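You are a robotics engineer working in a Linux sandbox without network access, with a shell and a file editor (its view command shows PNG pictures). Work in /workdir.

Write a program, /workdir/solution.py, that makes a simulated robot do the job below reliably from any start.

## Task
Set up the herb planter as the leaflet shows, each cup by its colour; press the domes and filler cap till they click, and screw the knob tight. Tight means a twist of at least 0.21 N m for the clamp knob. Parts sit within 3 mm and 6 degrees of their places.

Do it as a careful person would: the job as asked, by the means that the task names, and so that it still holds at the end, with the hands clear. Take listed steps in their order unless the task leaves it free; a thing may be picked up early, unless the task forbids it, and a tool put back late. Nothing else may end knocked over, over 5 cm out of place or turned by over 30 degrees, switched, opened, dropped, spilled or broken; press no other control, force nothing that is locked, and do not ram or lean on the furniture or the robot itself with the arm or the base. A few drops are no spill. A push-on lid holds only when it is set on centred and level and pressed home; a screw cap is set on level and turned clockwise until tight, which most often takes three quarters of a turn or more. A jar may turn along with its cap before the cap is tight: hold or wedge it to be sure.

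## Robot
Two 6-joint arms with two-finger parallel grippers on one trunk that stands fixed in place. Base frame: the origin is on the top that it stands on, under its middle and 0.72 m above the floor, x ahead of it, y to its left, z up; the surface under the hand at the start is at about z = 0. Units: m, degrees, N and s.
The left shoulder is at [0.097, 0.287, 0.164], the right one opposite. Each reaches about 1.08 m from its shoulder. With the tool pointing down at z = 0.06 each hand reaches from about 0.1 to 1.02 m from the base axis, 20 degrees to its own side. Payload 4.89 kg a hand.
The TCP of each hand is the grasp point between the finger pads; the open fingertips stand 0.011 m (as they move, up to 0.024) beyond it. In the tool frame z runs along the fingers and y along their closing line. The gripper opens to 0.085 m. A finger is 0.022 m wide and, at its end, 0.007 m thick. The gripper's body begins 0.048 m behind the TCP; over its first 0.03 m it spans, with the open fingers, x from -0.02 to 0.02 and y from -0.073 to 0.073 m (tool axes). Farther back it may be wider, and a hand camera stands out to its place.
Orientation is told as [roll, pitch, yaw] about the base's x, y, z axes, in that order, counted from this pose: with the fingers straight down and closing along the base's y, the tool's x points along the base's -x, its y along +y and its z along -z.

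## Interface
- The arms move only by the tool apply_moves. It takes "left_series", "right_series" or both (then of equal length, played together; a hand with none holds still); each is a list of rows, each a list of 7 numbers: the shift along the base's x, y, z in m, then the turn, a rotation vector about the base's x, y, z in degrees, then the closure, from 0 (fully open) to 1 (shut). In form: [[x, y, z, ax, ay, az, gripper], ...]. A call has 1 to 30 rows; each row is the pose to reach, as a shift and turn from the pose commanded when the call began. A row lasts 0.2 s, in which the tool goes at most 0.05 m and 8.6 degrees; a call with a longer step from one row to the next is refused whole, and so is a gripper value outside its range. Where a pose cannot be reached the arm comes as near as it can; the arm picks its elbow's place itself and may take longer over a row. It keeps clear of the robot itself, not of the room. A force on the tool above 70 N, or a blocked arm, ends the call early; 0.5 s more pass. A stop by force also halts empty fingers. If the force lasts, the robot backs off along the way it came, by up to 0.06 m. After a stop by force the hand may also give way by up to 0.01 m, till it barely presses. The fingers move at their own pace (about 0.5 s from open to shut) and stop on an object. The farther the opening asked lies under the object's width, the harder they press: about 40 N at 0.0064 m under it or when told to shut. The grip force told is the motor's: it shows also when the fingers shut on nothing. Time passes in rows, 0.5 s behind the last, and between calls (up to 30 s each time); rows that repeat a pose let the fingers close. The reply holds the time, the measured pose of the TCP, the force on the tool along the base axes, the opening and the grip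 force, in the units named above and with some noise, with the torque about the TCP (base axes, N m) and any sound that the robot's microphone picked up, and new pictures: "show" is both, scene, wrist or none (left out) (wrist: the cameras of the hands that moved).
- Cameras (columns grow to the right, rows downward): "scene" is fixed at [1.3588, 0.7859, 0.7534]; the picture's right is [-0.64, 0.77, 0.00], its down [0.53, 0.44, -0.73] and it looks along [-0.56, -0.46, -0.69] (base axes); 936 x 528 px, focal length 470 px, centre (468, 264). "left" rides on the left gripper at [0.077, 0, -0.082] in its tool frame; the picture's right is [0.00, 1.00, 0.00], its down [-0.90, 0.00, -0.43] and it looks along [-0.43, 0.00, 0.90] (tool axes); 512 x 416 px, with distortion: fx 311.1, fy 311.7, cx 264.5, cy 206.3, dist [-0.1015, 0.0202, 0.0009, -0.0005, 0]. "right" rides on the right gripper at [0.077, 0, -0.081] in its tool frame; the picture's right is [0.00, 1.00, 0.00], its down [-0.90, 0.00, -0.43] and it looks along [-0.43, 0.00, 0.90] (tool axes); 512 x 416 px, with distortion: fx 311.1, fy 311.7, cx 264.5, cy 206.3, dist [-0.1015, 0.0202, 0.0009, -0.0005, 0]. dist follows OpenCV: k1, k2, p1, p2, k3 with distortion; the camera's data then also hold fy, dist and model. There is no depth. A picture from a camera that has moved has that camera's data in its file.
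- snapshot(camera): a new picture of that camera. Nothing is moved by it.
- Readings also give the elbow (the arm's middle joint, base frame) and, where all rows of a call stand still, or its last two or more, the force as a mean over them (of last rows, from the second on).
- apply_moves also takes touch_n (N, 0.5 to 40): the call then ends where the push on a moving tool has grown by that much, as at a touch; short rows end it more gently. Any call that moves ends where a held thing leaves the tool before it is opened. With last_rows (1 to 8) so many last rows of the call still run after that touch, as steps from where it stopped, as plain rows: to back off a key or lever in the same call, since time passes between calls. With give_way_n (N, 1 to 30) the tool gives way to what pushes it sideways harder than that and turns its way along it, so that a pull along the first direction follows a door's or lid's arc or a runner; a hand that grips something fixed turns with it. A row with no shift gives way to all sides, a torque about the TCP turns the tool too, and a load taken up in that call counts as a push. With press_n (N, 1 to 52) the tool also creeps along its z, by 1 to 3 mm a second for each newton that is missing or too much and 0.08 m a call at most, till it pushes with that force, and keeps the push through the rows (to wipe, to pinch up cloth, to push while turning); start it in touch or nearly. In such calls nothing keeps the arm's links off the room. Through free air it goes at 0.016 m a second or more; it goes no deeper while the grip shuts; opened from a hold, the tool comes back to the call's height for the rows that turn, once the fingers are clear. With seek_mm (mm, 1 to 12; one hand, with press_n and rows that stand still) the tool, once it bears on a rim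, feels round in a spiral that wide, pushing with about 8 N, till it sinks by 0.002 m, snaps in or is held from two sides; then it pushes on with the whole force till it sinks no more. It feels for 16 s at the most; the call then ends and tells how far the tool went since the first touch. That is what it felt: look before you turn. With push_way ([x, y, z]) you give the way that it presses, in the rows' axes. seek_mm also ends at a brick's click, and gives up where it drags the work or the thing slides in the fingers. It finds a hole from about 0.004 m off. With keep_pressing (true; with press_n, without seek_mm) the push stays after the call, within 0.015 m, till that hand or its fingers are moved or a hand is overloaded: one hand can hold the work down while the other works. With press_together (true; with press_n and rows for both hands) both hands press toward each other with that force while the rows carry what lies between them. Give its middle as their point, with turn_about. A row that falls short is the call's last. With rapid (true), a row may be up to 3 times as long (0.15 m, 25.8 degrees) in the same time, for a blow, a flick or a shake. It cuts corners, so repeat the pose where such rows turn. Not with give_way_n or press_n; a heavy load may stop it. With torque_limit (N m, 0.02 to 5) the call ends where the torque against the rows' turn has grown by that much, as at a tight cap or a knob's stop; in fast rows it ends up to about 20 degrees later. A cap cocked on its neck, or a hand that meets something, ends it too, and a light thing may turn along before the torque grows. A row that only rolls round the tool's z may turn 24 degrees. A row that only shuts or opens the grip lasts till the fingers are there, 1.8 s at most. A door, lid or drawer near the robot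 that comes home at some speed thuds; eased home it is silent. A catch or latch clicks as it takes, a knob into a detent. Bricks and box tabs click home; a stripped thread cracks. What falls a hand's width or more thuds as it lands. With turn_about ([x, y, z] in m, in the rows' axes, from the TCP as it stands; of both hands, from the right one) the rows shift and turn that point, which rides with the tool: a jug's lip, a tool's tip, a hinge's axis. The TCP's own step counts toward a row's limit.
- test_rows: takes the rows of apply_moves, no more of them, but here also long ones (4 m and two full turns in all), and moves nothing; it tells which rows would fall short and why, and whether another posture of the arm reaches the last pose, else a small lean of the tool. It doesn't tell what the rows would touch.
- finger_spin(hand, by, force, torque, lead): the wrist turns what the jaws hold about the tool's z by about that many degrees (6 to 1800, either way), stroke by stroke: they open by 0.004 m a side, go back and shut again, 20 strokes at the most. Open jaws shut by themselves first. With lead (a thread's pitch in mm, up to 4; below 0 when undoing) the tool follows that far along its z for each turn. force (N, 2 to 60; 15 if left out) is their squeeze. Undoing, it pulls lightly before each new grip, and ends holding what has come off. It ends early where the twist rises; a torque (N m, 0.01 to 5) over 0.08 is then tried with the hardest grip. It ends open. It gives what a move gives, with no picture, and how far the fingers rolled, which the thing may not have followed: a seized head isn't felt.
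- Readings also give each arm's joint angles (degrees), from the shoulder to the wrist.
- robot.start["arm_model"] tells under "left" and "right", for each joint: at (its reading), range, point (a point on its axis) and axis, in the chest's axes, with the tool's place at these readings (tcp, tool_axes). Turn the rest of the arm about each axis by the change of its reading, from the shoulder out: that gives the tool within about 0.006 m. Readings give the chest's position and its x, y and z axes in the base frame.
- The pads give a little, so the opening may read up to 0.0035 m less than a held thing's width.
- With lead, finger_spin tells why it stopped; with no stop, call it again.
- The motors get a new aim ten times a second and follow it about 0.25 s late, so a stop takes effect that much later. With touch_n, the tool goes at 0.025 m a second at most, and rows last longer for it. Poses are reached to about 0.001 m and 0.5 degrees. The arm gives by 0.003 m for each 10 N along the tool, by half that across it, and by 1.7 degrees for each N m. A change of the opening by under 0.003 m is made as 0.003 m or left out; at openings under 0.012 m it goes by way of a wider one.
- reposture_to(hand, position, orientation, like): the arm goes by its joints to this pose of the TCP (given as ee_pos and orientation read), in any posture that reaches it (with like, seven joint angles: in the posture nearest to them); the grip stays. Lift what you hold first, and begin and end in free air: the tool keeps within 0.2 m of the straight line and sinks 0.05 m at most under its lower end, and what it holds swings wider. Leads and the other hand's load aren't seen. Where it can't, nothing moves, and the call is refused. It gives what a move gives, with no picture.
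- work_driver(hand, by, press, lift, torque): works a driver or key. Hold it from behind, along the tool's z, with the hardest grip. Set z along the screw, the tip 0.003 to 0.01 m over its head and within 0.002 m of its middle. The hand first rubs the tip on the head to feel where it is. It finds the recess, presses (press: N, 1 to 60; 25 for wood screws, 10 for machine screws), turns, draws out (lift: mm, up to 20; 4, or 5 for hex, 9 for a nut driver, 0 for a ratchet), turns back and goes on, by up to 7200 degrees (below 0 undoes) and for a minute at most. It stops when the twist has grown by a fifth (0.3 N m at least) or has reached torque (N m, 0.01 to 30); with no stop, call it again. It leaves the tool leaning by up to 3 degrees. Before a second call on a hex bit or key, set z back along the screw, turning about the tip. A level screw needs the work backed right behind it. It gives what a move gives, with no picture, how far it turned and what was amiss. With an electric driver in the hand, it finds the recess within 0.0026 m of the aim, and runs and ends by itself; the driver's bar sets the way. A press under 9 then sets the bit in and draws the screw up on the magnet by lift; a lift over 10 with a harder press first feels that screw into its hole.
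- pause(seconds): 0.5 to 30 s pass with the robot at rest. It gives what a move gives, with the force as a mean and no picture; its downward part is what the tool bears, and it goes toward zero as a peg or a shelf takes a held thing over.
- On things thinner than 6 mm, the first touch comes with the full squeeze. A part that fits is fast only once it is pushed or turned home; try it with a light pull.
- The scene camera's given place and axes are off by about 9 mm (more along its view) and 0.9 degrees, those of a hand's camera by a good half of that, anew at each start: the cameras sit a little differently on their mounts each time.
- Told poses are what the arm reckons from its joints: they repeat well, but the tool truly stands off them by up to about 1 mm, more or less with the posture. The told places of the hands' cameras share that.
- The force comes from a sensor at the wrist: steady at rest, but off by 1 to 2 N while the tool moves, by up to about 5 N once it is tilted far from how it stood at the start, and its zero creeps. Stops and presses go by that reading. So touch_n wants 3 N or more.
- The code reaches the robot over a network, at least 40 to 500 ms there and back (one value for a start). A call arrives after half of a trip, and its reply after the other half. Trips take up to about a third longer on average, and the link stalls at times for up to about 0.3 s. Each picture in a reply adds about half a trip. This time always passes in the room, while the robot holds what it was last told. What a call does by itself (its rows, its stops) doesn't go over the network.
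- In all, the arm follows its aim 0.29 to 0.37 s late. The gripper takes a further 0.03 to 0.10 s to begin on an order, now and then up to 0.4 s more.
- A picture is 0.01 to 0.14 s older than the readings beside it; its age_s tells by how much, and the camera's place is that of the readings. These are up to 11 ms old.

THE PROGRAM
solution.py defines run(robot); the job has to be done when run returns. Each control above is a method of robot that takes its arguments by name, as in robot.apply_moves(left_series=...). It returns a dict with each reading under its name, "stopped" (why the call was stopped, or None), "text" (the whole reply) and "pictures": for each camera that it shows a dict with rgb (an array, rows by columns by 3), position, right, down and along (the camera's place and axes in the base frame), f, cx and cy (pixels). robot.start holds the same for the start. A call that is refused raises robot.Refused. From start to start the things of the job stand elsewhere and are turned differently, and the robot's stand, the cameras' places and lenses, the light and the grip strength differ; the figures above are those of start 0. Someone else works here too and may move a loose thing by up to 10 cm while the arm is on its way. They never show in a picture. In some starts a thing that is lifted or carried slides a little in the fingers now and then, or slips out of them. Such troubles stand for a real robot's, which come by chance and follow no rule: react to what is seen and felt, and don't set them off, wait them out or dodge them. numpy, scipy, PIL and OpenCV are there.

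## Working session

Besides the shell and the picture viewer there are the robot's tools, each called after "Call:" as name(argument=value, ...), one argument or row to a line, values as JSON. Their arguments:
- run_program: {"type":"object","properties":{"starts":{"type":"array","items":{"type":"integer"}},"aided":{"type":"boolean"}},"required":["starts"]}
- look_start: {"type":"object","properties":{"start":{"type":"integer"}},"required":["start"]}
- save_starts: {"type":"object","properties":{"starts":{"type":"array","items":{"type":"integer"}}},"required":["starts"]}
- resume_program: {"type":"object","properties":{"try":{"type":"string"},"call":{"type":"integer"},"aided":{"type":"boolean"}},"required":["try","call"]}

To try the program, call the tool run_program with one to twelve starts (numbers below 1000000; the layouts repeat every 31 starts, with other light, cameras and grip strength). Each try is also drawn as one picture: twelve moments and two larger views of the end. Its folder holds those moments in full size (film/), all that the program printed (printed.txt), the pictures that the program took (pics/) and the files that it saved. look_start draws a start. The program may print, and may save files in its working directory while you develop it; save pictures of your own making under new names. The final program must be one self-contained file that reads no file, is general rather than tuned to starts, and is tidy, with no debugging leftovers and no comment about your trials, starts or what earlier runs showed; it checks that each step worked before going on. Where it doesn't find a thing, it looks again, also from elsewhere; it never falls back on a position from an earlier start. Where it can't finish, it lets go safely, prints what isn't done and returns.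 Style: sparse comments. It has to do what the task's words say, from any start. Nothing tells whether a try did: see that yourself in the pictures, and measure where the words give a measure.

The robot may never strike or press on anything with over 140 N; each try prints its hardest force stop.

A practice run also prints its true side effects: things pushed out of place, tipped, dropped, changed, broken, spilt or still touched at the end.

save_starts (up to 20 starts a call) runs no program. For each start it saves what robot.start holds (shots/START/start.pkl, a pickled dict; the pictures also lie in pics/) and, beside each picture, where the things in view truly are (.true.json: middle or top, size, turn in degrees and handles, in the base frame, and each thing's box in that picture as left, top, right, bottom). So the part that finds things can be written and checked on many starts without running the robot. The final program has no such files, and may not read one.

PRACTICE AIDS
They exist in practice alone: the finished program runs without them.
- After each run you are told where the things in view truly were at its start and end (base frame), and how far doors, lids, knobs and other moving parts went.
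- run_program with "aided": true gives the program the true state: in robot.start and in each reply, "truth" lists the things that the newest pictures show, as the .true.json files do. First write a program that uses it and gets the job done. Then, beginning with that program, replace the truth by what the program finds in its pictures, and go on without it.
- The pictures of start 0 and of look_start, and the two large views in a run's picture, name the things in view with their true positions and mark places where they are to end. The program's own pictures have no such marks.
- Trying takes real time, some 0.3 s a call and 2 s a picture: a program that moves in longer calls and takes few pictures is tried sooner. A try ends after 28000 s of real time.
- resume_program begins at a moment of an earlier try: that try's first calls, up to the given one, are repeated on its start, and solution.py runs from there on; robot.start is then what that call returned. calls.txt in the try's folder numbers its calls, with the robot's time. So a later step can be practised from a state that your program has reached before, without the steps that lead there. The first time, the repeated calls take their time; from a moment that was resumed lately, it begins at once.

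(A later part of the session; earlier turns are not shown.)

```bash
cd /workdir && cat src/a_geo.py src/b_shape.py src/c_parts.py
```

```text
"""Assembles the herb planter: pump, deck, cups, pellets, domes, stick, cap, post, lamp, knob."""
import heapq

import cv2
import numpy as np
from scipy import ndimage
from scipy.spatial import ConvexHull
from scipy.spatial.transform import Rotation

MM = 0.001
X, Y, Z = np.eye(3)
DOWN = np.diag([-1.0, 1.0, -1.0])

# Hue and its half-width, then the ranges of saturation and log brightness, all relative to the table's grey.
TINTS = {"blue": (-133, 20, 0.14, 9, -9, 9), "purple": (-80, 28, 0.11, 9, -9, 9), "yellow": (47, 16, 0.28, 9, -9, 9),
         "orange": (16, 10, 0.32, 9, -9, 9), "red": (0, 8, 0.2, 9, -1.3, 9), "teal": (180, 22, 0.1, 9, -9, 9),
         "lime": (120, 22, 0.17, 9, -1.1, 9), "green": (115, 36, 0.05, 0.21, -9, 9),
         "brown": (19, 10, 0.11, 0.33, -9, -0.25), "wood": (33, 13, 0.11, 0.28, -0.8, 9)}


# ---------------------------------------------------------------- geometry

def unit(v):
    v = np.asarray(v, float)
    return v / (np.linalg.norm(v) + 1e-12)


def turn(vector):
    return Rotation.from_rotvec(vector, degrees=True).as_matrix()


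def turn_of(matrix):
    return Rotation.from_matrix(matrix).as_rotvec(degrees=True)


def about_z(degrees):
    return turn([0, 0, degrees])


def angle_between(a, b):
    return np.degrees(np.arccos(np.clip(unit(a) @ unit(b), -1, 1)))


def align(a, b):
    """The shortest rotation that takes direction a to b."""
    axis = np.cross(a, b)
    if np.linalg.norm(axis) < 1e-9:
        axis = np.cross(a, [0.36, 0.48, 0.8])
    return turn(unit(axis) * angle_between(a, b))


def heading(v):
    return np.degrees(np.arctan2(v[1], v[0]))


def wrap(degrees, period=360):
    return (degrees + period / 2) % period - period / 2


def spread(a, b):
    return np.linalg.norm((np.asarray(a) - b)[..., :2], axis=-1)


class Pose:
    def __init__(self, p=(0, 0, 0), R=np.eye(3)):
        self.p, self.R = np.array(p, float), np.array(R, float)

    def __matmul__(self, other):
        return Pose(self.R @ other.p + self.p, self.R @ other.R)

    def __call__(self, points):
        return np.asarray(points, float) @ self.R.T + self.p

    def local(self, points):
        return (np.asarray(points, float) - self.p) @ self.R

    def shifted(self, d):
        return Pose(self.p + d, self.R)

    def nudged(self, step):
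        return self @ Pose(step[:3], Rotation.from_rotvec(step[3:]).as_matrix())

    def toward(self, other, t):
        return Pose(self.p + t * (other.p - self.p), turn(t * turn_of(other.R @ self.R.T)) @ self.R)

    @property
    def inv(self):
        return Pose(-self.R.T @ self.p, self.R.T)

    @property
    def axis(self):
        return self.R[:, 2]

    @property
    def yaw(self):
        return heading(self.R[:, 0])

    @property
    def tilt(self):
        return angle_between(self.axis, Z)


class View:
    """A picture with its camera; `mount` corrects the camera's told pose, `grey` is the table's colour."""

    def __init__(self, picture, mount=None, grey=None):
        u, _, vt = np.linalg.svd(np.array([picture["right"], picture["down"], picture["along"]], float).T)
        self.told = Pose(picture["position"], u @ vt)
        self.pose, self.grey, self.tints = self.told @ (mount or Pose()), grey, {}
        self.focal = np.array([picture["f"], picture.get("fy", picture["f"])], float)
        self.centre = np.array([picture["cx"], picture["cy"]], float)
        self.dist = np.array(picture.get("dist", np.zeros(5)), float)
        self.rgb = np.ascontiguousarray(np.asarray(picture["rgb"], np.uint8)[..., :3])
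        self.smooth = cv2.GaussianBlur(self.rgb.astype(np.float32), (0, 0), 0.6)
        self.clear = np.pad(np.ones(np.array(self.rgb.shape[:2]) - 4, np.uint8), 2)

    def cover(self, mask, margin):
        self.clear[cv2.dilate(mask.astype(np.uint8), np.ones((2 * margin + 1,) * 2)) > 0] = 0

    def tint(self, name):
        """How well each pixel has the named colour, from 0 to 255."""
        if not self.tints:
            self.tints = tints(self.smooth, self.grey)
        return self.tints[name]

    def shows(self, points):
        return (sample(self.clear, self.project(points)) > 0) & (self.pose.local(points)[..., 2] > 0.03)

    def pixels(self, local):
        depth = np.maximum(local[..., 2], 1e-3)
        x, y = local[..., 0] / depth, local[..., 1] / depth
        k1, k2, p1, p2, k3 = self.dist
        r = np.minimum(x * x + y * y, 3.0)
        gain = 1 + r * (k1 + r * (k2 + r * k3))
        uv = np.stack([x * gain + 2 * p1 * x * y + p2 * (r + 2 * x * x),
                       y * gain + p1 * (r + 2 * y * y) + 2 * p2 * x * y], -1)
        return np.clip(uv * self.focal + self.centre, -3000, 3000)

    def project(self, points):
        return self.pixels(self.pose.local(points))

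    def rays(self, uv):
        uv = np.asarray(uv, float)
        matrix = np.diag([*self.focal, 1.0])
        matrix[:2, 2] = self.centre
        flat = cv2.undistortPointsIter(uv.reshape(-1, 1, 2), matrix, self.dist, None, None, (3, 20, 1e-7))
        flat = flat.reshape(-1, 2)
        return (np.c_[flat, np.ones(len(flat))] @ self.pose.R.T).reshape(uv.shape[:-1] + (3,))


def sample(image, uv):
    flat = np.asarray(uv, np.float32).reshape(-1, 2)
    n = len(flat)
    grid = np.zeros((n // 1024 + 1, 1024, 2), np.float32)
    grid.reshape(-1, 2)[:n] = flat
    out = cv2.remap(image, grid, None, cv2.INTER_LINEAR, borderValue=0)
    return out.reshape((-1,) + image.shape[2:])[:n].reshape(np.shape(uv)[:-1] + image.shape[2:])


def band(values, low, high, soft):
    return np.clip(np.minimum(values - low, high - values) / soft + 0.5, 0, 1)


def tints(rgb, grey):
    r, g, b = np.moveaxis((rgb + 4) / np.float32(grey), -1, 0)
    total = r + g + b
    x, y = (r - (g + b) / 2) / total, 0.866 * (g - b) / total
    hue, strength, light = np.degrees(np.arctan2(y, x)), np.hypot(x, y), np.log(total / 3)
    maps = {name: band(np.abs(wrap(hue - middle)), -99, half, 0.6 * half) * band(strength, low, high, 0.3 * low + 0.02)
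            * band(light, dim, bright, 0.25) for name, (middle, half, low, high, dim, bright) in TINTS.items()}
    maps["table"] = band(strength, -1, 0.035, 0.02) * band(light, -0.55, 0.35, 0.2)
    maps["black"] = band(strength, -1, 0.12, 0.05) * band(light, -9, -0.5, 0.3)
    maps["white"] = band(strength, -1, 0.09, 0.04) * band(light, 0.3, 9, 0.2)
    maps["metal"] = band(strength, -1, 0.14, 0.05) * band(x, 0.02, 1, 0.02) * band(light, -0.3, 9, 0.3)
    maps["glass"] = band(strength, -1, 0.09, 0.04) * band(y, -0.03, 0.032, 0.015) * np.maximum(
        band(x - 0.03 * light, -1, -0.02, 0.02) * band(light, -0.15, 9, 0.2), 0.8 * band(light, 0.25, 9, 0.25))
    maps["brown"] *= band(light + 0.07 * (hue - 21), -9, -0.3, 0.3)
    return {name: np.uint8(255 * m) for name, m in maps.items()}


# ---------------------------------------------------------------- shapes (mm)

def rectangle(x0, x1, y0, y1, z):
    return np.array([[x0, y0, z], [x1, y0, z], [x1, y1, z], [x0, y1, z]], float) * MM


def circle(radius, z, x=0.0, y=0.0, n=36):
    a = np.arange(n) * 2 * np.pi / n
    return np.c_[x + radius * np.cos(a), y + radius * np.sin(a), np.full(n, z)] * MM


def box(x0, x1, y0, y1, z0, z1):
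    return [rectangle(x0, x1, y0, y1, z0), rectangle(x0, x1, y0, y1, z1)]


def rounded(x0, x1, y0, y1, z0, z1, r):
    rings = []
    for z, out in ((z0, 0.02), (z0 + 0.3 * r, 0.7), (z0 + r, 1), (z1 - r, 1), (z1 - 0.3 * r, 0.7), (z1, 0.02)):
        a = np.radians(np.add.outer([180, 270, 0, 90], [0, 45, 90]).ravel())
        centres = np.repeat(rectangle(x0 + r, x1 - r, y0 + r, y1 - r, z), 3, 0)
        rings.append(centres + np.c_[np.cos(a), np.sin(a), 0 * a] * r * out * MM)
    return rings


def square(half, z0, z1, x=0.0, y=0.0):
    return box(x - half, x + half, y - half, y + half, z0, z1)


def lathe(*profile, x=0.0, y=0.0):
    return [circle(radius, z, x, y) for radius, z in profile]


class Shape:
    """Convex solids, each a stack of rings, plus outlines drawn on upward faces."""

    def __init__(self, solids, marks=(), step=3.0, mouth=None):
        self.solids, self.mouth, self.planes, edges = solids, mouth, [], []
        for rings in solids:
            walls = []
            for low, high in zip(rings, rings[1:]):
                n = np.cross(np.roll(low, -1, 0) - low, high - low)
                walls.append(n / np.linalg.norm(n, axis=1, keepdims=True))
                edges += zip(low, high, walls[-1], np.roll(walls[-1], 1, 0))
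            faces = [np.tile(-Z, (len(rings[0]), 1))] + walls + [np.tile(Z, (len(rings[0]), 1))]
            for ring, below, above in zip(rings, faces, faces[1:]):
                edges += zip(ring, np.roll(ring, -1, 0), below, above)
            normals = np.vstack(walls + [-Z, Z])
            self.planes.append((normals, (np.vstack(rings) @ normals.T).max(0)))
        solid_edges = len(edges)
        for ring in marks:
            edges += [(a, b, Z, Z) for a, b in zip(ring, np.roll(ring, -1, 0))]
        start, end, first, second = map(np.array, zip(*edges))
        counts = self.counts(np.linalg.norm(end - start, axis=1) / (step * MM))
        owner = np.repeat(np.arange(len(edges)), counts)
        along = np.concatenate([(np.arange(c) + 0.5) / c for c in counts])
        self.tangents = (end - start)[owner]
        self.points = start[owner] + self.tangents * along[:, None]
        self.tangents /= np.linalg.norm(self.tangents, axis=1, keepdims=True)
        self.first, self.second = first[owner], second[owner]
        self.sharp = (np.sum(self.first * self.second, 1) < 0.5) | (owner >= solid_edges)
        self.outward = (self.first + self.second)[owner < solid_edges]
        self.outward /= np.linalg.norm(self.outward, axis=1, keepdims=True)
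        self.corners = np.vstack([np.vstack(rings) for rings in solids])
        self.middle = (self.corners.min(0) + self.corners.max(0)) / 2
        self.outline = self.points[np.random.default_rng(0).permutation(len(self.points))[:70]]
        self.size = np.ptp(self.corners, axis=0).max()
        self.radius = np.linalg.norm(self.corners - self.middle, axis=1).max()

    @staticmethod
    def counts(lengths):
        return np.maximum(1, np.round(lengths)).astype(int)

    def distance(self, points):
        """How far points lie outside the solids (a lower bound; negative inside)."""
        return np.min([(points @ normals.T - offsets).max(-1) for normals, offsets in self.planes], 0)

    def probes(self, depth, count=110):
        """Points a little inside and a little outside the edges."""
        edge = self.points[:len(self.outward)]
        inside, outside = edge - depth * self.outward, edge + 1.6 * depth * self.outward
        outside = outside[self.distance(outside) > 0.5 * depth]
        return [p[np.random.default_rng(0).permutation(len(p))[:count]] for p in (inside, outside)]

    def crossings(self, points, eye):
        """Whether the line of sight meets the shape before, and behind, each point."""
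        d = eye - points
        d /= np.linalg.norm(d, axis=1, keepdims=True)
        before, behind = np.zeros((2, len(points)), bool)
        for normals, offsets in self.planes:
            rate = d @ normals.T
            rate[np.abs(rate) < 1e-9] = 1e-9
            t = (offsets - 0.25 * MM - points @ normals.T) / rate
            enter, leave = np.where(rate < 0, t, -9).max(1), np.where(rate > 0, t, 9).min(1)
            before |= leave > np.maximum(enter, 0)
            behind |= leave > enter
        return before, behind

    def visible(self, eye):
        """Indices of the edge points seen from eye, and which of them lie on the outline."""
        d = eye - self.points
        a, b = np.sum(d * self.first, 1) > 0, np.sum(d * self.second, 1) > 0
        index = np.flatnonzero((a ^ b) | (a & b & self.sharp))
        hidden, backed = self.crossings(self.points[index], eye)
        if self.mouth is not None:
            limit, points = np.array(self.mouth) * MM, self.points[index]
            through = points + d[index] * ((limit[2] - points[:, 2]) / d[index, 2])[:, None]
            hidden &= ~((np.abs(points) < limit).all(1) & (np.abs(through) < limit)[:, :2].all(1))
        return index[~hidden], ((a ^ b)[index] & ~backed)[~hidden]

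    def silhouette(self, view, pose, scale=1.0, origin=(0, 0), size=None):
        mask = np.zeros(size or view.clear.shape, np.uint8)
        for rings in self.solids:
            uv = (view.project(pose(np.vstack(rings))) - origin) * scale
            cv2.fillConvexPoly(mask, cv2.convexHull(np.round(uv * 16).astype(np.int32)), 1, shift=4)
        return mask > 0


# ---------------------------------------------------------------- the kit (mm; origin under each part)

PUMP_SEAT = (-28, 18, 4)
SOCKET, POST_HOLDER = (0, 87, 4), (88, -26.5, 8)
DECK_SEAT, DECK_THICK = 74, 4
STICK_HOLE, FILLER_HOLE = (-34, -44), (34, -38)
CUP_HOLES = {"blue": (-88, 32), "orange": (88, 32), "yellow": (88, -32), "purple": (-88, -32)}


def bracket(side):
    outline = [(11.7, 20.1), (26.1, 20.1), (26.1, -20.1), (11.7, -20.1),
               (11.7, -16.4), (22.4, -16.4), (22.4, 16.4), (11.7, 16.4)]
    return np.array([[PUMP_SEAT[0] + side * x, PUMP_SEAT[1] + y, 14.5] for x, y in outline]) * MM


TANK = Shape([rounded(-130, 130, -70, 70, 0.3, 82, 4.4), box(-17, 17, 69, 104, 0, 60)],
             [rectangle(-10, 10, 77, 97, 60), bracket(-1), bracket(1)], mouth=(120, 60, 78))
DECK = Shape([box(-125.4, 125.4, -65.6, 65.6, 1.5, 4), box(-6, 6, -25, 25, 4, 29.5)],
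             [circle(16.2, 4, *at) for at in CUP_HOLES.values()]
             + [circle(3.6, 4, *STICK_HOLE, n=12), circle(9.7, 4, *FILLER_HOLE, n=24)])
LAMP = Shape([box(-99, 99, -109.5, -63, 0.6, 18), box(-12, 12, -63, -17, 0.6, 17.6), square(17, 0.6, 17.6)],
             [rectangle(-7, 7, -7, 7, 17.6)])
POST = Shape([square(10, 0, 170), square(7, 170, 185), lathe((3.4, 185), (3.4, 200))])
PUMP = Shape([rounded(-22, 22, -16, 16, 0, 34, 3.2), lathe((5.7, 34), (5.7, 58))], [circle(3.8, 58, n=12)], 2)
CUP = Shape([lathe((13, 0), (16.5, 40.3)), lathe((22, 40.3), (22, 49.5)), lathe((17.8, 49.5), (17.8, 56.4))],
            [circle(14.1, 56.4)])
PELLET = Shape([lathe((10.2, 0), (12.8, 61.8))], [circle(3.5, 61.8, n=12)], 2)
DOME = Shape([lathe((21.4, 0), (21.4, 24.5), (20, 29.9), (16, 33.8), (10.6, 35.3))])
STICK = Shape([lathe((2.6, 0), (4, 4), (4, 49.7)), lathe((8.7, 49.7), (8.7, 65.7), (7.7, 66.7))], step=2)
CAP = Shape([lathe((7.9, 0), (9.6, 9.6)), lathe((13.8, 9.6), (13.8, 23), (12.5, 24.2))], step=2)
KNOB = Shape([lathe((14.4, 0), (14.4, 17.7), (12.1, 20))], step=2)
TRAY = Shape([box(-135, 135, -150, 150, 0, 8), box(-125, 125, -58, -18, 8, 24), square(15, 8, 38, 33, 112)],
             [circle(11.4, 24, x, -38, n=16) for x in (-99, -33, 33, 99)], step=5)
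STAND = Shape([box(-135, 135, -150, 150, 0, 8), square(20, 8, 38, *POST_HOLDER[:2])], step=5)
LEAFLET = Shape([[rectangle(-211, 211, 0, 3, 0), rectangle(-211, 211, 140, 143, 267.5)], box(-211, 211, 3, 190, 0, 3)],
                step=7)
TANK_WALLS = Shape([box(-130, 130, 62, 70, 0, 80), box(-130, 130, -70, -62, 0, 80), box(122, 130, -70, 70, 0, 80),
                    box(-130, -122, -70, 70, 0, 80), box(-130, 130, -70, 70, 0, 4), box(-17, 17, 69, 104, 0, 60),
                    box(-54, -2, -2, 38, 4, 14.5)], step=50)


def at(x, y, z):
    return Pose(np.array([x, y, z]) * MM)


class Kind:
    """A sort of thing.

    rests: the tilts it can lie in, the usual one first; period: its symmetry in degrees (0: round);
    grips: (point, width, bite, closing line or None for any across its axis), in mm."""

    def __init__(self, name, shape, tint, rests=(0,), period=0, count=1, grips=(), doubt=0.03):
        self.name, self.shape, self.tint, self.period, self.count = name, shape, tint, period, count
        self.grips, self.doubt, self.body = grips, doubt, TANK_WALLS if shape is TANK else shape
        self.rests = [turn(rest if np.ndim(rest) else [0, rest, 0]) for rest in rests]
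        self.spins = [about_z(spin) for spin in range(0, 360, period or 15)]
        self.level = name in ("tank", "tray", "stand", "leaflet")

    def lying(self, R, x, y, ground):
        """The pose in which the thing, turned by R, rests with its middle over x, y."""
        middle = R @ self.shape.middle
        return Pose([x - middle[0], y - middle[1], ground - (self.shape.corners @ R[2]).min()], R)

    def plain(self, pose):
        """The same pose with a round thing rolled so that its y is level."""
        return pose if self.period else Pose(pose.p, about_z(heading(pose.axis)) @ turn([0, pose.tilt, 0]))

    def nearest_rest(self, pose):
        """The number of the resting attitude that is nearest to a pose, and that attitude."""
        R = self.plain(pose).R
        ups = [(k, R @ spin @ rest[2]) for k, rest in enumerate(self.rests) for spin in self.spins]
        k, up = max(ups, key=lambda u: u[1][2])
        return k, align(up, Z) @ R


KINDS = {kind.name: kind for kind in [
    Kind("leaflet", LEAFLET, "white", period=360), Kind("tank", TANK, "green", period=360),
    Kind("tray", TRAY, "wood", period=360), Kind("stand", STAND, "wood", period=360),
    Kind("deck", DECK, "white", period=360, grips=[((0, 0, 18), 12, 10, X)]),
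    Kind("lamp", LAMP, "black", period=360, grips=[((0, -47, 9.5), 24, 6, X)]),
    Kind("post", POST, "metal", (0, 90), 90, grips=[((0, 0, 152), 20, 12, X), ((0, 0, 152), 20, 12, Y)]),
    *[Kind(colour, CUP, colour, (0, 77.5, 180), grips=[((0, 0, 46), 44, 4, None), ((0, 0, 28), 56.4, 6, Z)])
      for colour in CUP_HOLES],
    Kind("stick", STICK, "red", (84, 0, 180), grips=[((0, 0, 58), 17.4, 6, None), ((0, 0, 30), 8, 3, None)], doubt=0),
    Kind("cap", CAP, "teal", (0, 90, 180), grips=[((0, 0, 17.5), 27.6, 6, None), ((0, 0, 12), 24.2, 6, Z)]),
    Kind("knob", KNOB, "lime", (0, 90, 180), grips=[((0, 0, 11), 28.8, 7, None), ((0, 0, 10), 20, 6, Z)], doubt=0.1),
    Kind("pump", PUMP, "black", (0, 90, (90, 0, 0)), 180, grips=[((0, 0, 24), 44, 9, X), ((0, 0, 24), 32, 9, Y)]),
    Kind("pellet", PELLET, "brown", (0, 87.6, 180), count=4, grips=[((0, 0, 56), 25.2, 5, None)], doubt=0.06),
    Kind("dome", DOME, "glass", (0, 90, 180), count=4, grips=[((0, 0, 15), 42.8, 10, None)], doubt=0.12)]}
```

```bash
cd /workdir && cat src/d_fit.py src/e_arm.py src/f_see.py
```

```text
# ---------------------------------------------------------------- fitting shapes to pictures

def match_edges(view, shape, pose, reach, tint=None, blockers=()):
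    """Looks across each seen edge of the shape for the picture's edge, up to `reach` pixels off."""
    eye = view.pose.p
    index, outline = shape.visible(pose.local(eye))
    points = pose(shape.points[index])
    uv = view.project(points)
    keep = view.shows(points)
    for other, place in blockers:
        keep &= ~other.crossings(place.local(points), place.local(eye))[0]
    index, outline, points, uv = index[keep], outline[keep], points[keep], uv[keep]
    if not len(index):
        return None
    along = view.project(points + shape.tangents[index] @ pose.R.T * MM) - uv
    normal = along[:, ::-1] * [1, -1] / (np.linalg.norm(along, axis=1, keepdims=True) + 1e-9)
    outward = view.project(points + (shape.first + shape.second)[index] @ pose.R.T * MM) - uv
    normal *= np.where(np.sum(normal * outward, 1) < 0, -1, 1)[:, None]
    steps = np.arange(-reach - 2.5, reach + 2.6, 0.5)
    line = uv[:, None] + steps[None, :, None] * normal[:, None]
    side = normal[:, None, ::-1] * [0.8, -0.8]
    colour = sum(sample(view.smooth, line + k * side) for k in (-1, 0, 1)) / 3
    level = ndimage.uniform_filter1d(colour.mean(2), 15, axis=1)[:, 4:-4]
    strength = np.linalg.norm(colour[:, 6:-2] - colour[:, 2:-6], axis=2) / (level + 40)
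    left, mid, right = strength[:, :-2], strength[:, 1:-1], strength[:, 2:]
    worth = mid / (mid + 0.25) * ((mid >= left) & (mid > right) & (mid > 0.05))
    worth *= sample(view.clear, line[:, 5:-5])
    if tint is not None:
        inside = sample(view.tint(tint), line) / 255
        drop = np.clip(inside[:, :-10] - inside[:, 10:], 0, 1)
        worth *= np.where(outline[:, None], 0.3 + 1.2 * drop, 0.7)
    offsets = steps[5:-5]
    best = np.argmax(worth * np.exp(-(offsets / reach) ** 2), 1)
    pick = np.arange(len(best)), best
    fine = 0.25 * (left - right)[pick] / np.minimum((left - 2 * mid + right)[pick], -1e-6)
    target = uv + normal * (offsets[best] + np.clip(fine, -0.25, 0.25))[:, None]
    return index, target, normal, worth[pick]


def edge_misses(view, shape, pose, match):
    index, target, normal, _ = match
    return np.sum((view.project(pose(shape.points[index])) - target) * normal, 1)


def solve(misses, weights, slack, pull, scale):
    """Robust Gauss-Newton step; `slack` is each unknown's prior spread about `pull`."""
    base = misses(np.zeros(len(slack)))
    jacobian = np.stack([(misses(d) - base) / 1e-5 for d in np.eye(len(slack)) * 1e-5], 1)
    prior, x = np.diag(1 / slack ** 2), np.zeros(len(slack))
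    for _ in range(5):
        w = weights / (1 + ((base + jacobian @ x) / scale) ** 2) ** 2 / scale ** 2 * 0.1
        x = np.linalg.solve(jacobian.T @ (jacobian * w[:, None]) + prior, prior @ pull - jacobian.T @ (w * base))
    return x


def fit(views, shape, start, slack, reaches=(9, 6, 4, 3, 2, 2), tint=None, blockers=(), axes=np.eye(3), pivot=None):
    """Refines a pose; slack gives the play in mm and degrees along and about `axes`.

    Returns the pose and the share of the shape's edges that the pictures confirm."""
    pivot = start(shape.middle) if pivot is None else pivot
    frame = Pose(pivot, axes)
    slack = np.r_[np.array(slack[:3]) * MM, np.radians(slack[3:])] + 1e-7
    inner, x, matches = frame.inv @ start, np.zeros(6), []

    def placed(step):
        return frame.nudged(step) @ inner

    for reach in reaches:
        matches = [(v, match_edges(v, shape, placed(x), reach, tint, blockers)) for v in views]
        matches = [(v, m) for v, m in matches if m]
        if not matches:
            return start, 0.0

        def misses(d):
            pose = placed(x + d)
            return np.concatenate([edge_misses(v, shape, pose, m) for v, m in matches])

        x = x + solve(misses, np.concatenate([m[3] for _, m in matches]), slack, -x, 0.45 * reach)
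    found = np.concatenate([m[3] for _, m in matches])
    good = np.exp(-misses(np.zeros(6)) ** 2 / 1.5) * np.minimum(1, found / 0.2)
    return placed(x), good.sum() / (len(good) + 10)


# ---------------------------------------------------------------- arm and gripper

FULL_OPENING = 0.0853
CAMERA = Pose([0.0772, -0.0008, -0.0818], np.array([[0, 1, 0], [-0.9027, 0, -0.4302], [-0.4302, 0, 0.9027]]).T)


def fingertip(width):
    """How far the fingertips stand beyond the TCP."""
    return np.interp(width, [0.02, 0.034, 0.047, 0.06, 0.072, 0.085], [24, 23.1, 21.5, 19, 15.8, 11.2]) * MM


def fingers(width):
    """What the hand's own camera sees of the gripper."""
    half, tip, solids = width / 2 / MM, fingertip(width) / MM - 1.5, [box(-16, 16, -38, 38, -70, -52)]
    for x, inner, outer, back, front in ((11, 0, 7, 38, 0), (9, 0, 13, 45, 8), (14, 0, 22, 50, 33),
                                         (16, 0, 32, 75, 46)):
        for low, high in ((half + inner, half + outer), (-half - outer, -half - inner)):
            solids.append(box(-x, x, low, high, tip - back, tip - front))
    return Shape(solids, step=100)


def beads(a, b, radius, count):
    return [(*p, radius) for p in np.linspace(a, b, count)]


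def gripper_balls(width):
    half, tip, balls = width / 2 / MM, fingertip(width) / MM, []
    for s in (-1, 1):
        for x in (-7.5, 0, 7.5):
            balls += beads((x, s * (half + 3.5), tip - 3.8), (x, s * (half + 3.5), tip - 31), 3.8, 5)
        balls += beads((0, s * (half + 5), tip - 15), (0, s * (half + 5), tip - 35), 7.5, 3)
        for x in (-9, 9):
            balls += beads((x, s * (half + 8), tip - 46), (x, s * (half + 23), tip - 50), 11, 2)
            balls += beads((x, s * (half / 2 + 38), tip - 70), (x, s * 45, -88), 14, 2)
    balls += beads((0, 0, -86), (0, 0, -150), 39, 3) + [(77, 0, -93, 30), (50, 0, -108, 24)]
    return np.array(balls) * MM


class Kinematics:
    """Closed-form model of one arm; the right arm is the left one mirrored."""

    def __init__(self, start, side):
        model = start["arm_model"][side]
        points = np.array(model["point"] + [model["tcp"]])[[0, 1, 3, 4, 5, 6, 7]]
        self.sign = 1 if side == "left" else -1
        self.base = points[0] + start["chest position"] if "chest position" in start else points[0] + 0.164 * Z
        self.limits = np.array(model["range"])[[0, 1, 3, 4, 5, 6]] + [[2, -2]]
        self.limits[2, 0] = 12
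        self.shoulder, self.upper, self.fore, self.wrist, self.side, self.palm = 0.138, 0.425, 0.392, 0.1, 0.134, 0.242

    def plane(self, swing):
        zero = np.zeros_like(swing)
        return (np.stack([np.cos(swing), np.sin(swing), zero], -1),
                np.stack([-np.sin(swing), np.cos(swing), zero], -1) * self.sign)

    def forward(self, joints):
        """Tool places and axes, and balls that cover the links, for rows of joint angles."""
        q = np.radians(np.atleast_2d(joints))
        ahead, left = self.plane(-self.sign * q[:, 0])

        def leaning(angle):
            return np.sin(angle)[:, None] * ahead + np.cos(angle)[:, None] * Z

        pitch = q[:, 1] + q[:, 2] - q[:, 3] + np.pi / 2
        elbow = self.base + self.upper * leaning(q[:, 1])
        wrist = elbow + self.fore * leaning(q[:, 1] + q[:, 2])
        link, second = leaning(pitch), wrist - self.side * left
        z = np.sin(q[:, 4:5]) * leaning(pitch + np.pi / 2) - np.cos(q[:, 4:5]) * left
        spin = self.sign * q[:, 5:6]
        x = -np.cos(spin) * link + np.sin(spin) * np.cross(z, link)
        third = second + self.wrist * link
        parts = [(self.base - self.shoulder * left, elbow - self.shoulder * left, 0.055, 11),
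                 (elbow - 0.15 * left, elbow - 0.02 * left, 0.062, 4), (elbow, wrist, 0.045, 11),
                 (wrist + 0.015 * left, second, 0.044, 4), (second - 0.015 * link, third, 0.044, 3),
                 (third - 0.02 * z, third + 0.08 * z, 0.044, 3)]
        centres = np.concatenate([np.linspace(a, b, n, axis=1) for a, b, _, n in parts], 1)
        radii = np.concatenate([np.full(n, r) for _, _, r, n in parts])
        return third + self.palm * z, np.stack([x, np.cross(z, x), z], -1), centres, radii

    def inverse(self, p, R):
        """Joint angles for rows of tool places and axes; NaN where they are out of reach."""
        p, R = np.reshape(p, (-1, 3)), np.reshape(R, (-1, 3, 3))
        z = R[:, :, 2]
        third = p - self.palm * z - self.base
        with np.errstate(invalid="ignore"):
            swing = np.arctan2(third[:, 1], third[:, 0]) + self.sign * np.arcsin(self.side / spread(third, 0))
            ahead, left = self.plane(swing)
            link = np.cross(z, left) * self.sign
            link /= np.linalg.norm(link, axis=1, keepdims=True)
            wrist = third - self.wrist * link
            out, up = np.sum(wrist * ahead, 1), wrist[:, 2]
            bend = np.arccos((out ** 2 + up ** 2 - self.upper ** 2 - self.fore ** 2) / (2 * self.upper * self.fore))
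            lift = np.arctan2(out, up) - np.arctan2(self.fore * np.sin(bend), self.upper + self.fore * np.cos(bend))
            pitch = np.arctan2(np.sum(link * ahead, 1), link[:, 2])
            spin = np.arctan2(np.sum(R[:, :, 0] * np.cross(z, link), 1), -np.sum(R[:, :, 0] * link, 1))
            q = np.degrees(np.stack([-self.sign * swing, lift, bend, lift + bend - pitch + np.pi / 2,
                                     np.arccos(-np.sum(z * left, 1)), self.sign * spin], 1))
        q[:, 3] = (q[:, 3] + 76) % 360 - 76
        good = ((q >= self.limits[:, 0]) & (q <= self.limits[:, 1])).all(1) & (np.abs(q[:, 4] - 90) < 70)
        q[~good] = np.nan
        return q


class Hand:
    def __init__(self, robot, side):
        self.robot, self.side, self.reading, self.closure = robot, side, robot.start, 0.0
        self.arm = Kinematics(robot.start, side)

    def read(self, name):
        return np.array(self.reading[f"{self.side}_{name}"], float)

    @property
    def pose(self):
        return Pose(self.read("ee_pos"),
                    Rotation.from_euler("xyz", self.read("orientation"), degrees=True).as_matrix() @ DOWN)

    @property
    def joints(self):
        return self.read("joint angles")[[0, 1, 3, 4, 5, 6]]

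    @property
    def width(self):
        return float(self.read("gripper_width"))

    @property
    def aperture(self):
        return (1 - self.closure) * FULL_OPENING

    @property
    def said(self):
        """The lines of the last reply that aren't readings."""
        return " ".join(line for line in self.reading["text"].splitlines()
                        if not line.startswith(("left", "right", "chest", "time_s")))

    def call(self, control, **options):
        self.reading = getattr(self.robot, control)(**options)
        return self.reading

    def follow(self, poses, **options):
        """Plays a list of closely spaced poses; returns why it was stopped, if it was."""
        origin, poses = self.pose, list(poses)
        while poses:
            rows = []
            while poses and len(rows) < 30:
                last = poses.pop(0)
                rows.append([*map(float, last.p - origin.p), *map(float, turn_of(last.R @ origin.R.T)), self.closure])
                if np.linalg.norm(rows[-1][3:6]) > 165:
                    break
            if self.call("apply_moves", **{f"{self.side}_series": rows}, show="none", **options)["stopped"]:
                return self.reading["stopped"]
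            origin = last
        return None

    def aim_at(self, width):
        """Sets the opening that the fingers take with the next move."""
        self.closure = float(np.clip(1 - width / FULL_OPENING, 0, 1))

    def open_to(self, width):
        self.aim_at(width)
        self.call("apply_moves", **{f"{self.side}_series": [[0.0] * 6 + [self.closure]]}, show="none")


def between(a, b, step=0.04):
    count = max(np.linalg.norm(b.p - a.p) / step, np.linalg.norm(turn_of(b.R @ a.R.T)) / 8, 1)
    return [a.toward(b, t) for t in np.linspace(0, 1, int(np.ceil(count)) + 1)[1:]]


# ---------------------------------------------------------------- camera calibration

def landmarks(view, sift):
    grey = cv2.cvtColor(view.rgb.astype(np.uint8), cv2.COLOR_RGB2GRAY)
    keys, codes = sift.detectAndCompute(grey, cv2.erode((view.clear * 255).astype(np.uint8), np.ones((13, 13))))
    if len(keys) < 2:
        return None
    return view.rays([k.pt for k in keys]) @ view.pose.R, codes


def calibrate(views):
    """The camera's true seat on the hand: the one under which rays to the same landmark meet."""
    sift = cv2.SIFT_create(700, 3, 0.012, 10, 1.6, True)
    seen = [(v.told, *m) for v in views for m in [landmarks(v, sift)] if m]
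    pairs = [(i, j, seen[i][1][m.queryIdx], seen[j][1][m.trainIdx])
             for i in range(len(seen)) for j in range(i) if 0.03 < spread(seen[i][0].p, seen[j][0].p) < 0.5
             for m, n in cv2.BFMatcher().knnMatch(seen[i][2], seen[j][2], k=2) if m.distance < 0.72 * n.distance]
    first, second, ray_a, ray_b = map(np.array, zip(*pairs))

    def misses(x):
        cameras = [told.nudged(x) for told, _, _ in seen]
        p, R = np.array([c.p for c in cameras]), np.array([c.R for c in cameras])
        a, b = np.einsum("nij,nj->ni", R[first], ray_a), np.einsum("nij,nj->ni", R[second], ray_b)
        across_a, across_b = np.cross(p[first] - p[second], a), np.cross(p[first] - p[second], b)
        return views[0].focal[0] * np.sum(across_a * b, 1) / np.sqrt(np.sum(across_a ** 2 + across_b ** 2, 1))

    x, slack = np.zeros(6), np.r_[[6 * MM] * 3, np.radians([0.7] * 3)]
    for scale in (6, 4, 2.5, 1.5, 1, 0.7, 0.5):
        x = x + solve(lambda d: misses(x + d), np.ones(len(first)), slack, -x, scale)
    return Pose().nudged(x)


def table_grey(views):
    pixels = np.vstack([v.smooth[v.clear > 0][::23] for v in views]) + 4
    features = np.c_[np.log(pixels[:, [0, 2]] / pixels[:, 1:2]), np.log(pixels[:, 1])]
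    mode = np.array([-0.04, -0.03, 4.7])
    for width in (0.15, 0.1, 0.07, 0.05, 0.04, 0.04):
        weights = np.exp(-0.5 * np.sum(((features - mode) / [width, width, 6 * width]) ** 2, 1))
        mode = weights @ features / weights.sum()
    return np.exp([mode[0], 0, mode[1]] + mode[2])
```

```bash
cd /workdir && cat src/g_find.py
```

```text
# ---------------------------------------------------------------- finding things

class Thing:
    def __init__(self, kind, pose, score=0.0):
        self.kind, self.shape, self.name, self.pose, self.score = kind, kind.shape, kind.name, pose, score
        self.home = False

    @property
    def middle(self):
        return self.pose(self.shape.middle)


def evidence(views, tint, points):
    """The mean, over the pictures that show them, of a colour at these points."""
    total, count = np.zeros((2,) + points.shape[:-1])
    for view in views:
        uv = view.project(points)
        seen = sample(view.clear, uv)
        total += sample(view.tint(tint), uv) * seen
        count += seen
    return total / 255 / (count + 0.3)


def grid(centre, half, cell):
    steps = np.arange(-round(half / cell), round(half / cell) + 1) * cell
    return np.stack(np.meshgrid(centre[0] + steps, centre[1] + steps, indexing="ij"), -1)


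def with_height(xy, z):
    return np.concatenate([xy, np.broadcast_to(z, xy.shape[:-1])[..., None]], -1)


def contrast(views, kind, pose, blockers):
    """How much more of its colour lies just inside a thing's outline than outside."""
    gains = []
    for view in views:
        eye, shape = view.pose.p, kind.shape
        index, outline = shape.visible(pose.local(eye))
        index = index[outline]
        points = pose(shape.points[index])
        uv = view.project(points)
        along = view.project(points + shape.tangents[index] @ pose.R.T * MM) - uv
        out = along[:, ::-1] * [1, -1] / (np.linalg.norm(along, axis=1, keepdims=True) + 1e-9)
        bulge = view.project(points + (shape.first + shape.second)[index] @ pose.R.T * MM) - uv
        out *= np.where(np.sum(out * bulge, 1) < 0, -2.5, 2.5)[:, None]
        keep = view.shows(points) & (sample(view.clear, uv + out) > 0)
        for other, place in blockers:
            keep &= ~other.crossings(place.local(points), place.local(eye))[0]
        tint = view.tint(kind.tint)
        gains += list((sample(tint, uv - out) / 255 - sample(tint, uv + out) / 255)[keep])
    return np.sum(gains) / (len(gains) + 5)


def deck_way_round(views, pose):
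    """Of the deck's two ways round, the one whose filler hole lies where the pictures show no white."""
    poses = [pose, pose @ Pose(R=about_z(180))]
    whites = [np.concatenate([sample(v.tint("white"), v.project(hole))[v.shows(hole)] for v in views])
              for hole in (p(circle(5, 4, *FILLER_HOLE, n=8)) for p in poses)]
    return poses[int(min(map(len, whites)) > 0 and whites[1].mean() < whites[0].mean() - 50)]


class World:
    """What is known of the things on the table."""

    def __init__(self, base):
        self.things, self.base, self.edges = [], base, None
        self.centre, self.reach = base[:2] + [0.5, -0.04], 0.72

    def map_table(self, views):
        xy = grid(self.centre, self.reach + 0.15, 0.01)
        labels, _ = ndimage.label(ndimage.binary_opening(evidence(views, "table", with_height(xy, 0)) > 0.6,
                                                         np.ones((3, 3))))
        self.edges = ConvexHull(xy[(np.bincount(labels.ravel()) > 20)[labels] & (labels > 0)]).equations

    def inset(self, xy):
        """How far points lie inside the table's edge."""
        return -(xy[..., :2] @ self.edges[:, :2].T + self.edges[:, 2]).max(-1)

    def all(self, name):
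        return [thing for thing in self.things if thing.name == name]

    def one(self, name):
        return next(iter(self.all(name)), None)

    def ground(self, xy, under=1.0, skip=()):
        """The height of the surface that a loose thing would lie on."""
        z = np.zeros(np.shape(xy)[:-1])
        for thing in self.things:
            top = thing.pose.p[2] + {"tray": 0.008, "stand": 0.008, "deck": 0.004, "tank": 0.004}.get(thing.name, 9)
            if top < under and thing not in skip:
                low, high = np.vstack(thing.shape.solids[0]).min(0), np.vstack(thing.shape.solids[0]).max(0)
                local = thing.pose.local(with_height(np.asarray(xy), top))
                z = np.where(((local > low) & (local < high))[..., :2].all(-1), np.maximum(z, top), z)
        return z

    def blockers(self, point, radius, views, skip=()):
        """Things that may hide some of a ball from these pictures."""
        found = []
        for thing in self.things:
            if thing in skip or thing.name in ("stand", "tank") and thing.shape.distance(thing.pose.local(point)) < 0:
                continue
            lines = np.vstack([np.linspace(point, view.pose.p, 40) for view in views])
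            if thing.shape.distance(thing.pose.local(lines)).min() < radius:
                found.append((thing.shape, thing.pose))
        return found

    def best_views(self, views, kind, pose, skip=(), most=5):
        """The nearest pictures that show a thing well."""
        points = pose(kind.shape.probes(2 * MM, 30)[0])
        ranked = []
        for view in views:
            seen = view.shows(points)
            if seen.mean() > 0.25:
                for shape, place in self.blockers(pose(kind.shape.middle), kind.shape.radius, [view], skip):
                    seen &= ~shape.crossings(place.local(points), place.local(view.pose.p))[0]
                if seen.mean() > 0.25:
                    ranked.append((seen.mean() / np.linalg.norm(view.pose.p - points.mean(0)), len(ranked), view))
        return [view for *_, view in sorted(ranked, reverse=True)[:most]]

    def refine(self, kind, pose, views, skip=(), play=5.0, reaches=(6, 4, 3, 2, 2)):
        """Fits a thing as it rests flat and, if that explains the pictures clearly worse, leaning on something."""
        views = self.best_views(views, kind, pose, skip)
        if not views:
            return Thing(kind, pose)
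        middle = pose(kind.shape.middle)
        blockers = self.blockers(middle, kind.shape.radius, views, skip)

        def fitted(start, slack, handicap):
            tint = None if kind.name == "post" else kind.tint
            result, score = fit(views, kind.shape, start, slack, reaches, tint, blockers)
            if tint:
                score = np.sqrt(score * max(contrast(views, kind, result, blockers), 0.02))
            if kind.name == "deck":
                result = deck_way_round(views, result)
            return Thing(kind, result, score - handicap - kind.doubt * (kind.nearest_rest(result)[0] > 0))

        R = kind.nearest_rest(pose)[1]
        spin = 0 if kind.period == 0 and abs(R[2, 2]) > 0.99 else 2 * play
        flat = kind.lying(R, *middle[:2], 0 if kind.level else self.ground(middle[:2], middle[2], skip))
        best = fitted(flat, [play, play, 0.4, 0, 0, spin], 0)
        if kind.level or best.score > 0.85:
            return best
        leaning = np.linalg.norm(flat.p - pose.p) > 0.002 or angle_between(flat.axis, pose.axis) > 3
        free = fitted(pose if leaning else best.pose, [play, play, play, 9, 9, spin], 0.05)
        return max(best, free, key=lambda thing: thing.score)

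    def spots(self, kind, views, centre, reach, most, skip):
        """Places where the pictures agree on a patch of the thing's colour and size."""
        shape = kind.shape
        cell = np.clip(shape.size / 16, 4 * MM, 16 * MM)
        xy = grid(centre, reach, cell)
        low = kind.lying(kind.rests[0], 0, 0, 0)(shape.middle)[2]
        points = with_height(xy, low if kind.level else self.ground(xy, skip=skip) + min(low, 0.02))
        patch = evidence(views, kind.tint, points)
        blur = max(np.ptp(shape.corners, axis=0)[:2].min() / 4 / cell, 0.8)
        patch = ndimage.gaussian_filter(patch, blur) - 0.8 * ndimage.gaussian_filter(patch, 3 * blur)
        peaks = (patch == ndimage.maximum_filter(patch, int(2.5 * blur) * 2 + 1)) & (patch > 0.03)
        peaks &= (self.inset(xy) > -0.03) & (spread(xy, self.base[:2]) > 0.2) & (spread(xy, 0) > 0.1) & (xy[..., 0] > 0)
        return points[peaks][np.argsort(-patch[peaks])][:most]

    def guesses(self, kind, views, spot, rests, skip):
        """The resting poses near a spot that best match where the pictures show the thing's colour."""
        shape = kind.shape
        cell = np.clip(shape.size / 22, 2.5 * MM, 12 * MM)
        half = 8 * cell + shape.radius + 3 * cell
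        ground = 0.0 if kind.level else float(self.ground(spot[:2], skip=skip))
        levels = ground + np.arange(0, np.ptp(shape.corners[:, 2]) + (0 if kind.level else 0.03), cell) + cell / 2
        xy = grid(spot, half, cell)
        near = [v for v in views if v.shows(spot + shape.corners[::7] - shape.middle).any()]
        volume = evidence(near, kind.tint, np.stack([with_height(xy, z) for z in levels], 2))
        corner = np.r_[xy[0, 0], levels[0]]
        shifts = with_height(grid((0, 0), 8, 1), 0).reshape(-1, 3).astype(int)
        found = []
        for k, rest in enumerate(rests):
            period = kind.period if abs(rest[2, 2]) > 0.99 else 360
            for yaw in np.arange(0, max(period, 1), 7.5 if shape.size > 0.1 else 15):
                pose = kind.lying(about_z(yaw) @ rest, *spot[:2], ground)
                means = []
                for probes in shape.probes(cell):
                    index = np.round((pose(probes) - corner) / cell).astype(int)
                    index[:, 2] = np.clip(index[:, 2], 0, len(levels) - 1)
                    means.append(volume[tuple(np.moveaxis(index + shifts[:, None], -1, 0))].mean(1))
                score = means[0] - 0.8 * means[1]
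                found.append((score.max(), k, pose.shifted(shifts[score.argmax()] * cell)))
        distinct = []
        for score, k, pose in sorted(found, key=lambda f: -f[0]):
            rivals = [other for _, rest, other in distinct if rest == k]
            if len(rivals) < (2 if len(rests) > 1 else 3) and all(apart(kind, pose, o)[1] > 40 for o in rivals):
                distinct.append((score, k, pose))
        return [(score, pose) for score, _, pose in distinct if not self.taken(kind, pose, skip)]

    def taken(self, kind, pose, skip=()):
        """Whether a known thing already fills this place."""
        points = pose(kind.shape.probes(3 * MM, 40)[0])
        return any(np.mean(thing.kind.body.distance(thing.pose.local(points)) < 0.001) > 0.45 for thing in self.things
                   if thing not in skip and (kind.level or thing.kind.tint != "wood"))

    def examine(self, kind, views, spot, guesses, skip):
        """The best fit among first guesses; where that is poor, among leaning and shifted ones too."""
        large = kind.shape.size > 0.1

        def best(poses, *others):
            reaches = (14, 9, 6, 4, 3, 2) if large else (6, 4, 3, 2)
            fits = [self.refine(kind, pose, views, skip, 10 if large else 5, reaches) for pose in poses]
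            return max(fits + list(others), key=lambda t: t.score)

        thing = best([pose for score, pose in guesses if score > 0.55 * guesses[0][0]])
        if thing.score < 0.6 and guesses[0][0] > 0.15:
            if large:
                poses = [thing.pose @ Pose(kind.shape.size / 8 * d) for d in (0 * X, X, -X, Y, -Y)]
            else:
                leans = [turn([0, tilt, 0]) for tilt in (18, 45, 135)]
                poses = [thing.pose] + [pose for _, pose in self.guesses(kind, views, spot, leans, skip)[:3]]
            thing = best(poses, thing)
        return thing

    def search(self, kind, views, centre, reach, count=1, skip=()):
        """The best matches for a kind of thing among those not yet known."""
        options = [(spot, self.guesses(kind, views, spot, kind.rests, skip))
                   for spot in self.spots(kind, views, centre, reach, count + 5, skip)]
        options = sorted([o for o in options if o[1]], key=lambda o: -o[1][0][0])
        found = []
        for spot, guesses in options:
            sure = sum(thing.score > 0.55 for thing in found) >= count
            if guesses[0][0] < (0.7 * options[count - 1][1][0][0] if sure else 0.08):
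                break
            if any(t.score > 0.55 and spread(t.middle, guesses[0][1](kind.shape.middle)) < 0.015 for t in found):
                continue
            thing = self.examine(kind, views, spot, guesses, skip)
            twins = [t for t in found if spread(t.middle, thing.middle) < 0.015 + kind.shape.size / 10]
            if not self.taken(kind, thing.pose, skip) and all(t.score < thing.score for t in twins):
                found = [t for t in found if t not in twins] + [thing]
        return sorted([t for t in found if t.score > 0.25], key=lambda thing: -thing.score)[:count]

    def well_seen(self, thing, views):
        return max(view.shows(thing.pose(thing.shape.outline)).mean() for view in views) > 0.6

    def planter(self):
        return [thing for thing in self.things if thing.home or thing.name == "tank"]

    def put(self, thing, pose):
        """Gives a thing a new pose; the tank and the parts in it move as one."""
        motion = pose @ thing.pose.inv
        for other in self.planter() if thing in self.planter() else [thing]:
            other.pose = motion @ other.pose

    def track(self, thing, views):
        """Finds a thing again, where it was or, in the newest picture, nearby."""
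        found = self.refine(thing.kind, thing.pose, views, [thing], reaches=(9, 6, 4, 3, 2, 2))
        if found.score < 0.5:
            skip = self.planter() if thing.name == "tank" else [thing]
            others = self.search(thing.kind, views if thing.kind.level else views[-1:], thing.middle, 0.15, 1, skip)
            note("track", thing.name, f"{found.score:.2f}", [((t.middle - thing.middle) / MM, round(t.pose.tilt), round(float(t.score), 2)) for t in others])  # dev
            found = max([found] + [t for t in others if t.score > found.score + 0.1], key=lambda t: t.score)
        if found.score < 0.25:
            return False
        self.put(thing, found.pose)
        thing.score = found.score
        return True

    def fix_host(self, host, views):
        """Refits a part of the planter closely; returns the share of its edges that are confirmed."""
        blockers = self.blockers(host.middle, host.shape.radius, views, [host])
        if host.name == "post":
            tank = self.one("tank")
            self.fix_host(tank, views)
            foot = host.pose([0, 0, 0.03])
            pose, score = fit(views, POST, host.pose, [0.4, 0.4, 0.2, 1, 1, 2], (7, 5, 3, 2, 2), None, blockers, pivot=foot)
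            host.pose = pose
            return score
        pose, score = fit(views, host.shape, host.pose, [2, 2, 0.05, 0, 0, 1], (9, 6, 4, 3, 2, 2), host.kind.tint, blockers)
        if score > 0.25:
            self.put(host, pose)
        return score

    def post_in_holder(self, views):
        """The post, if the pictures show its edges over the stand's holder; that also tells the stand's way round."""
        options = []
        for stand in self.all("stand"):
            for quarter in range(4):
                start = stand.pose @ Pose(R=about_z(90 * quarter))
                board = self.examine(stand.kind, views, start.p, [(1, start)], [stand]).pose
                start = board @ at(*POST_HOLDER)
                pose, edges = fit(self.best_views(views, KINDS["post"], start, [stand]), POST, start,
                                  [2, 2, 0.4, 1.5, 1.5, 3], (6, 4, 3, 2), blockers=[(STAND, board)], pivot=start.p)
                options.append((edges, quarter, pose, board))
                if edges > 0.5:
                    break
            edges, _, pose, board = max(options)
            if edges > 0.3:
                stand.pose = board
                return [Thing(KINDS["post"], pose, edges)]
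        return []

    def complete(self, views, names):
        """Looks through the pictures for the things of these kinds that aren't known yet."""
        for kind in (KINDS[name] for name in names):
            missing = kind.count - len(self.all(kind.name))
            if missing:
                self.things += (kind.name == "post" and self.post_in_holder(views)
                                or self.search(kind, views, self.centre, self.reach, missing))
            if kind.name == "leaflet":
                for view in views:
                    self.hide_leaflet(view)

    def hide_leaflet(self, view):
        for leaflet in self.all("leaflet"):
            face = leaflet.pose(np.mgrid[-0.211:0.2111:12j, 0:1:9j].reshape(2, -1).T @ [X, [0, 0.14, 0.2675]])
            face = face[view.pose.local(face)[:, 2] > 0.04]
            if len(face) > 2:
                mask = np.zeros_like(view.clear)
                view.cover(cv2.fillConvexPoly(mask, cv2.convexHull(np.int32(view.project(face))), 1), 0)

    def height_error(self, views):
        """How much too high the pictures put the large things that stand on the table."""
        errors = [fit(self.best_views(views, t.kind, t.pose, [t]), t.shape, t.pose, [4, 4, 6, 0, 0, 2],
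                      (6, 4, 3, 2, 2), t.kind.tint)[0].p[2] for t in self.all("tank") + self.all("tray")]
        return np.mean(errors or [0])


def apart(kind, a, b):
    """Distance and angle between two poses of a thing, as far as its symmetry lets one tell."""
    middle = kind.shape.middle
    if kind.period == 0:
        return np.linalg.norm(a(middle) - b(middle)), angle_between(a.axis, b.axis)
    angles = [np.linalg.norm(turn_of(a.R.T @ b.R @ about_z(spin))) for spin in range(0, 360, kind.period)]
    return np.linalg.norm(a(middle) - b(middle)), min(angles)
```

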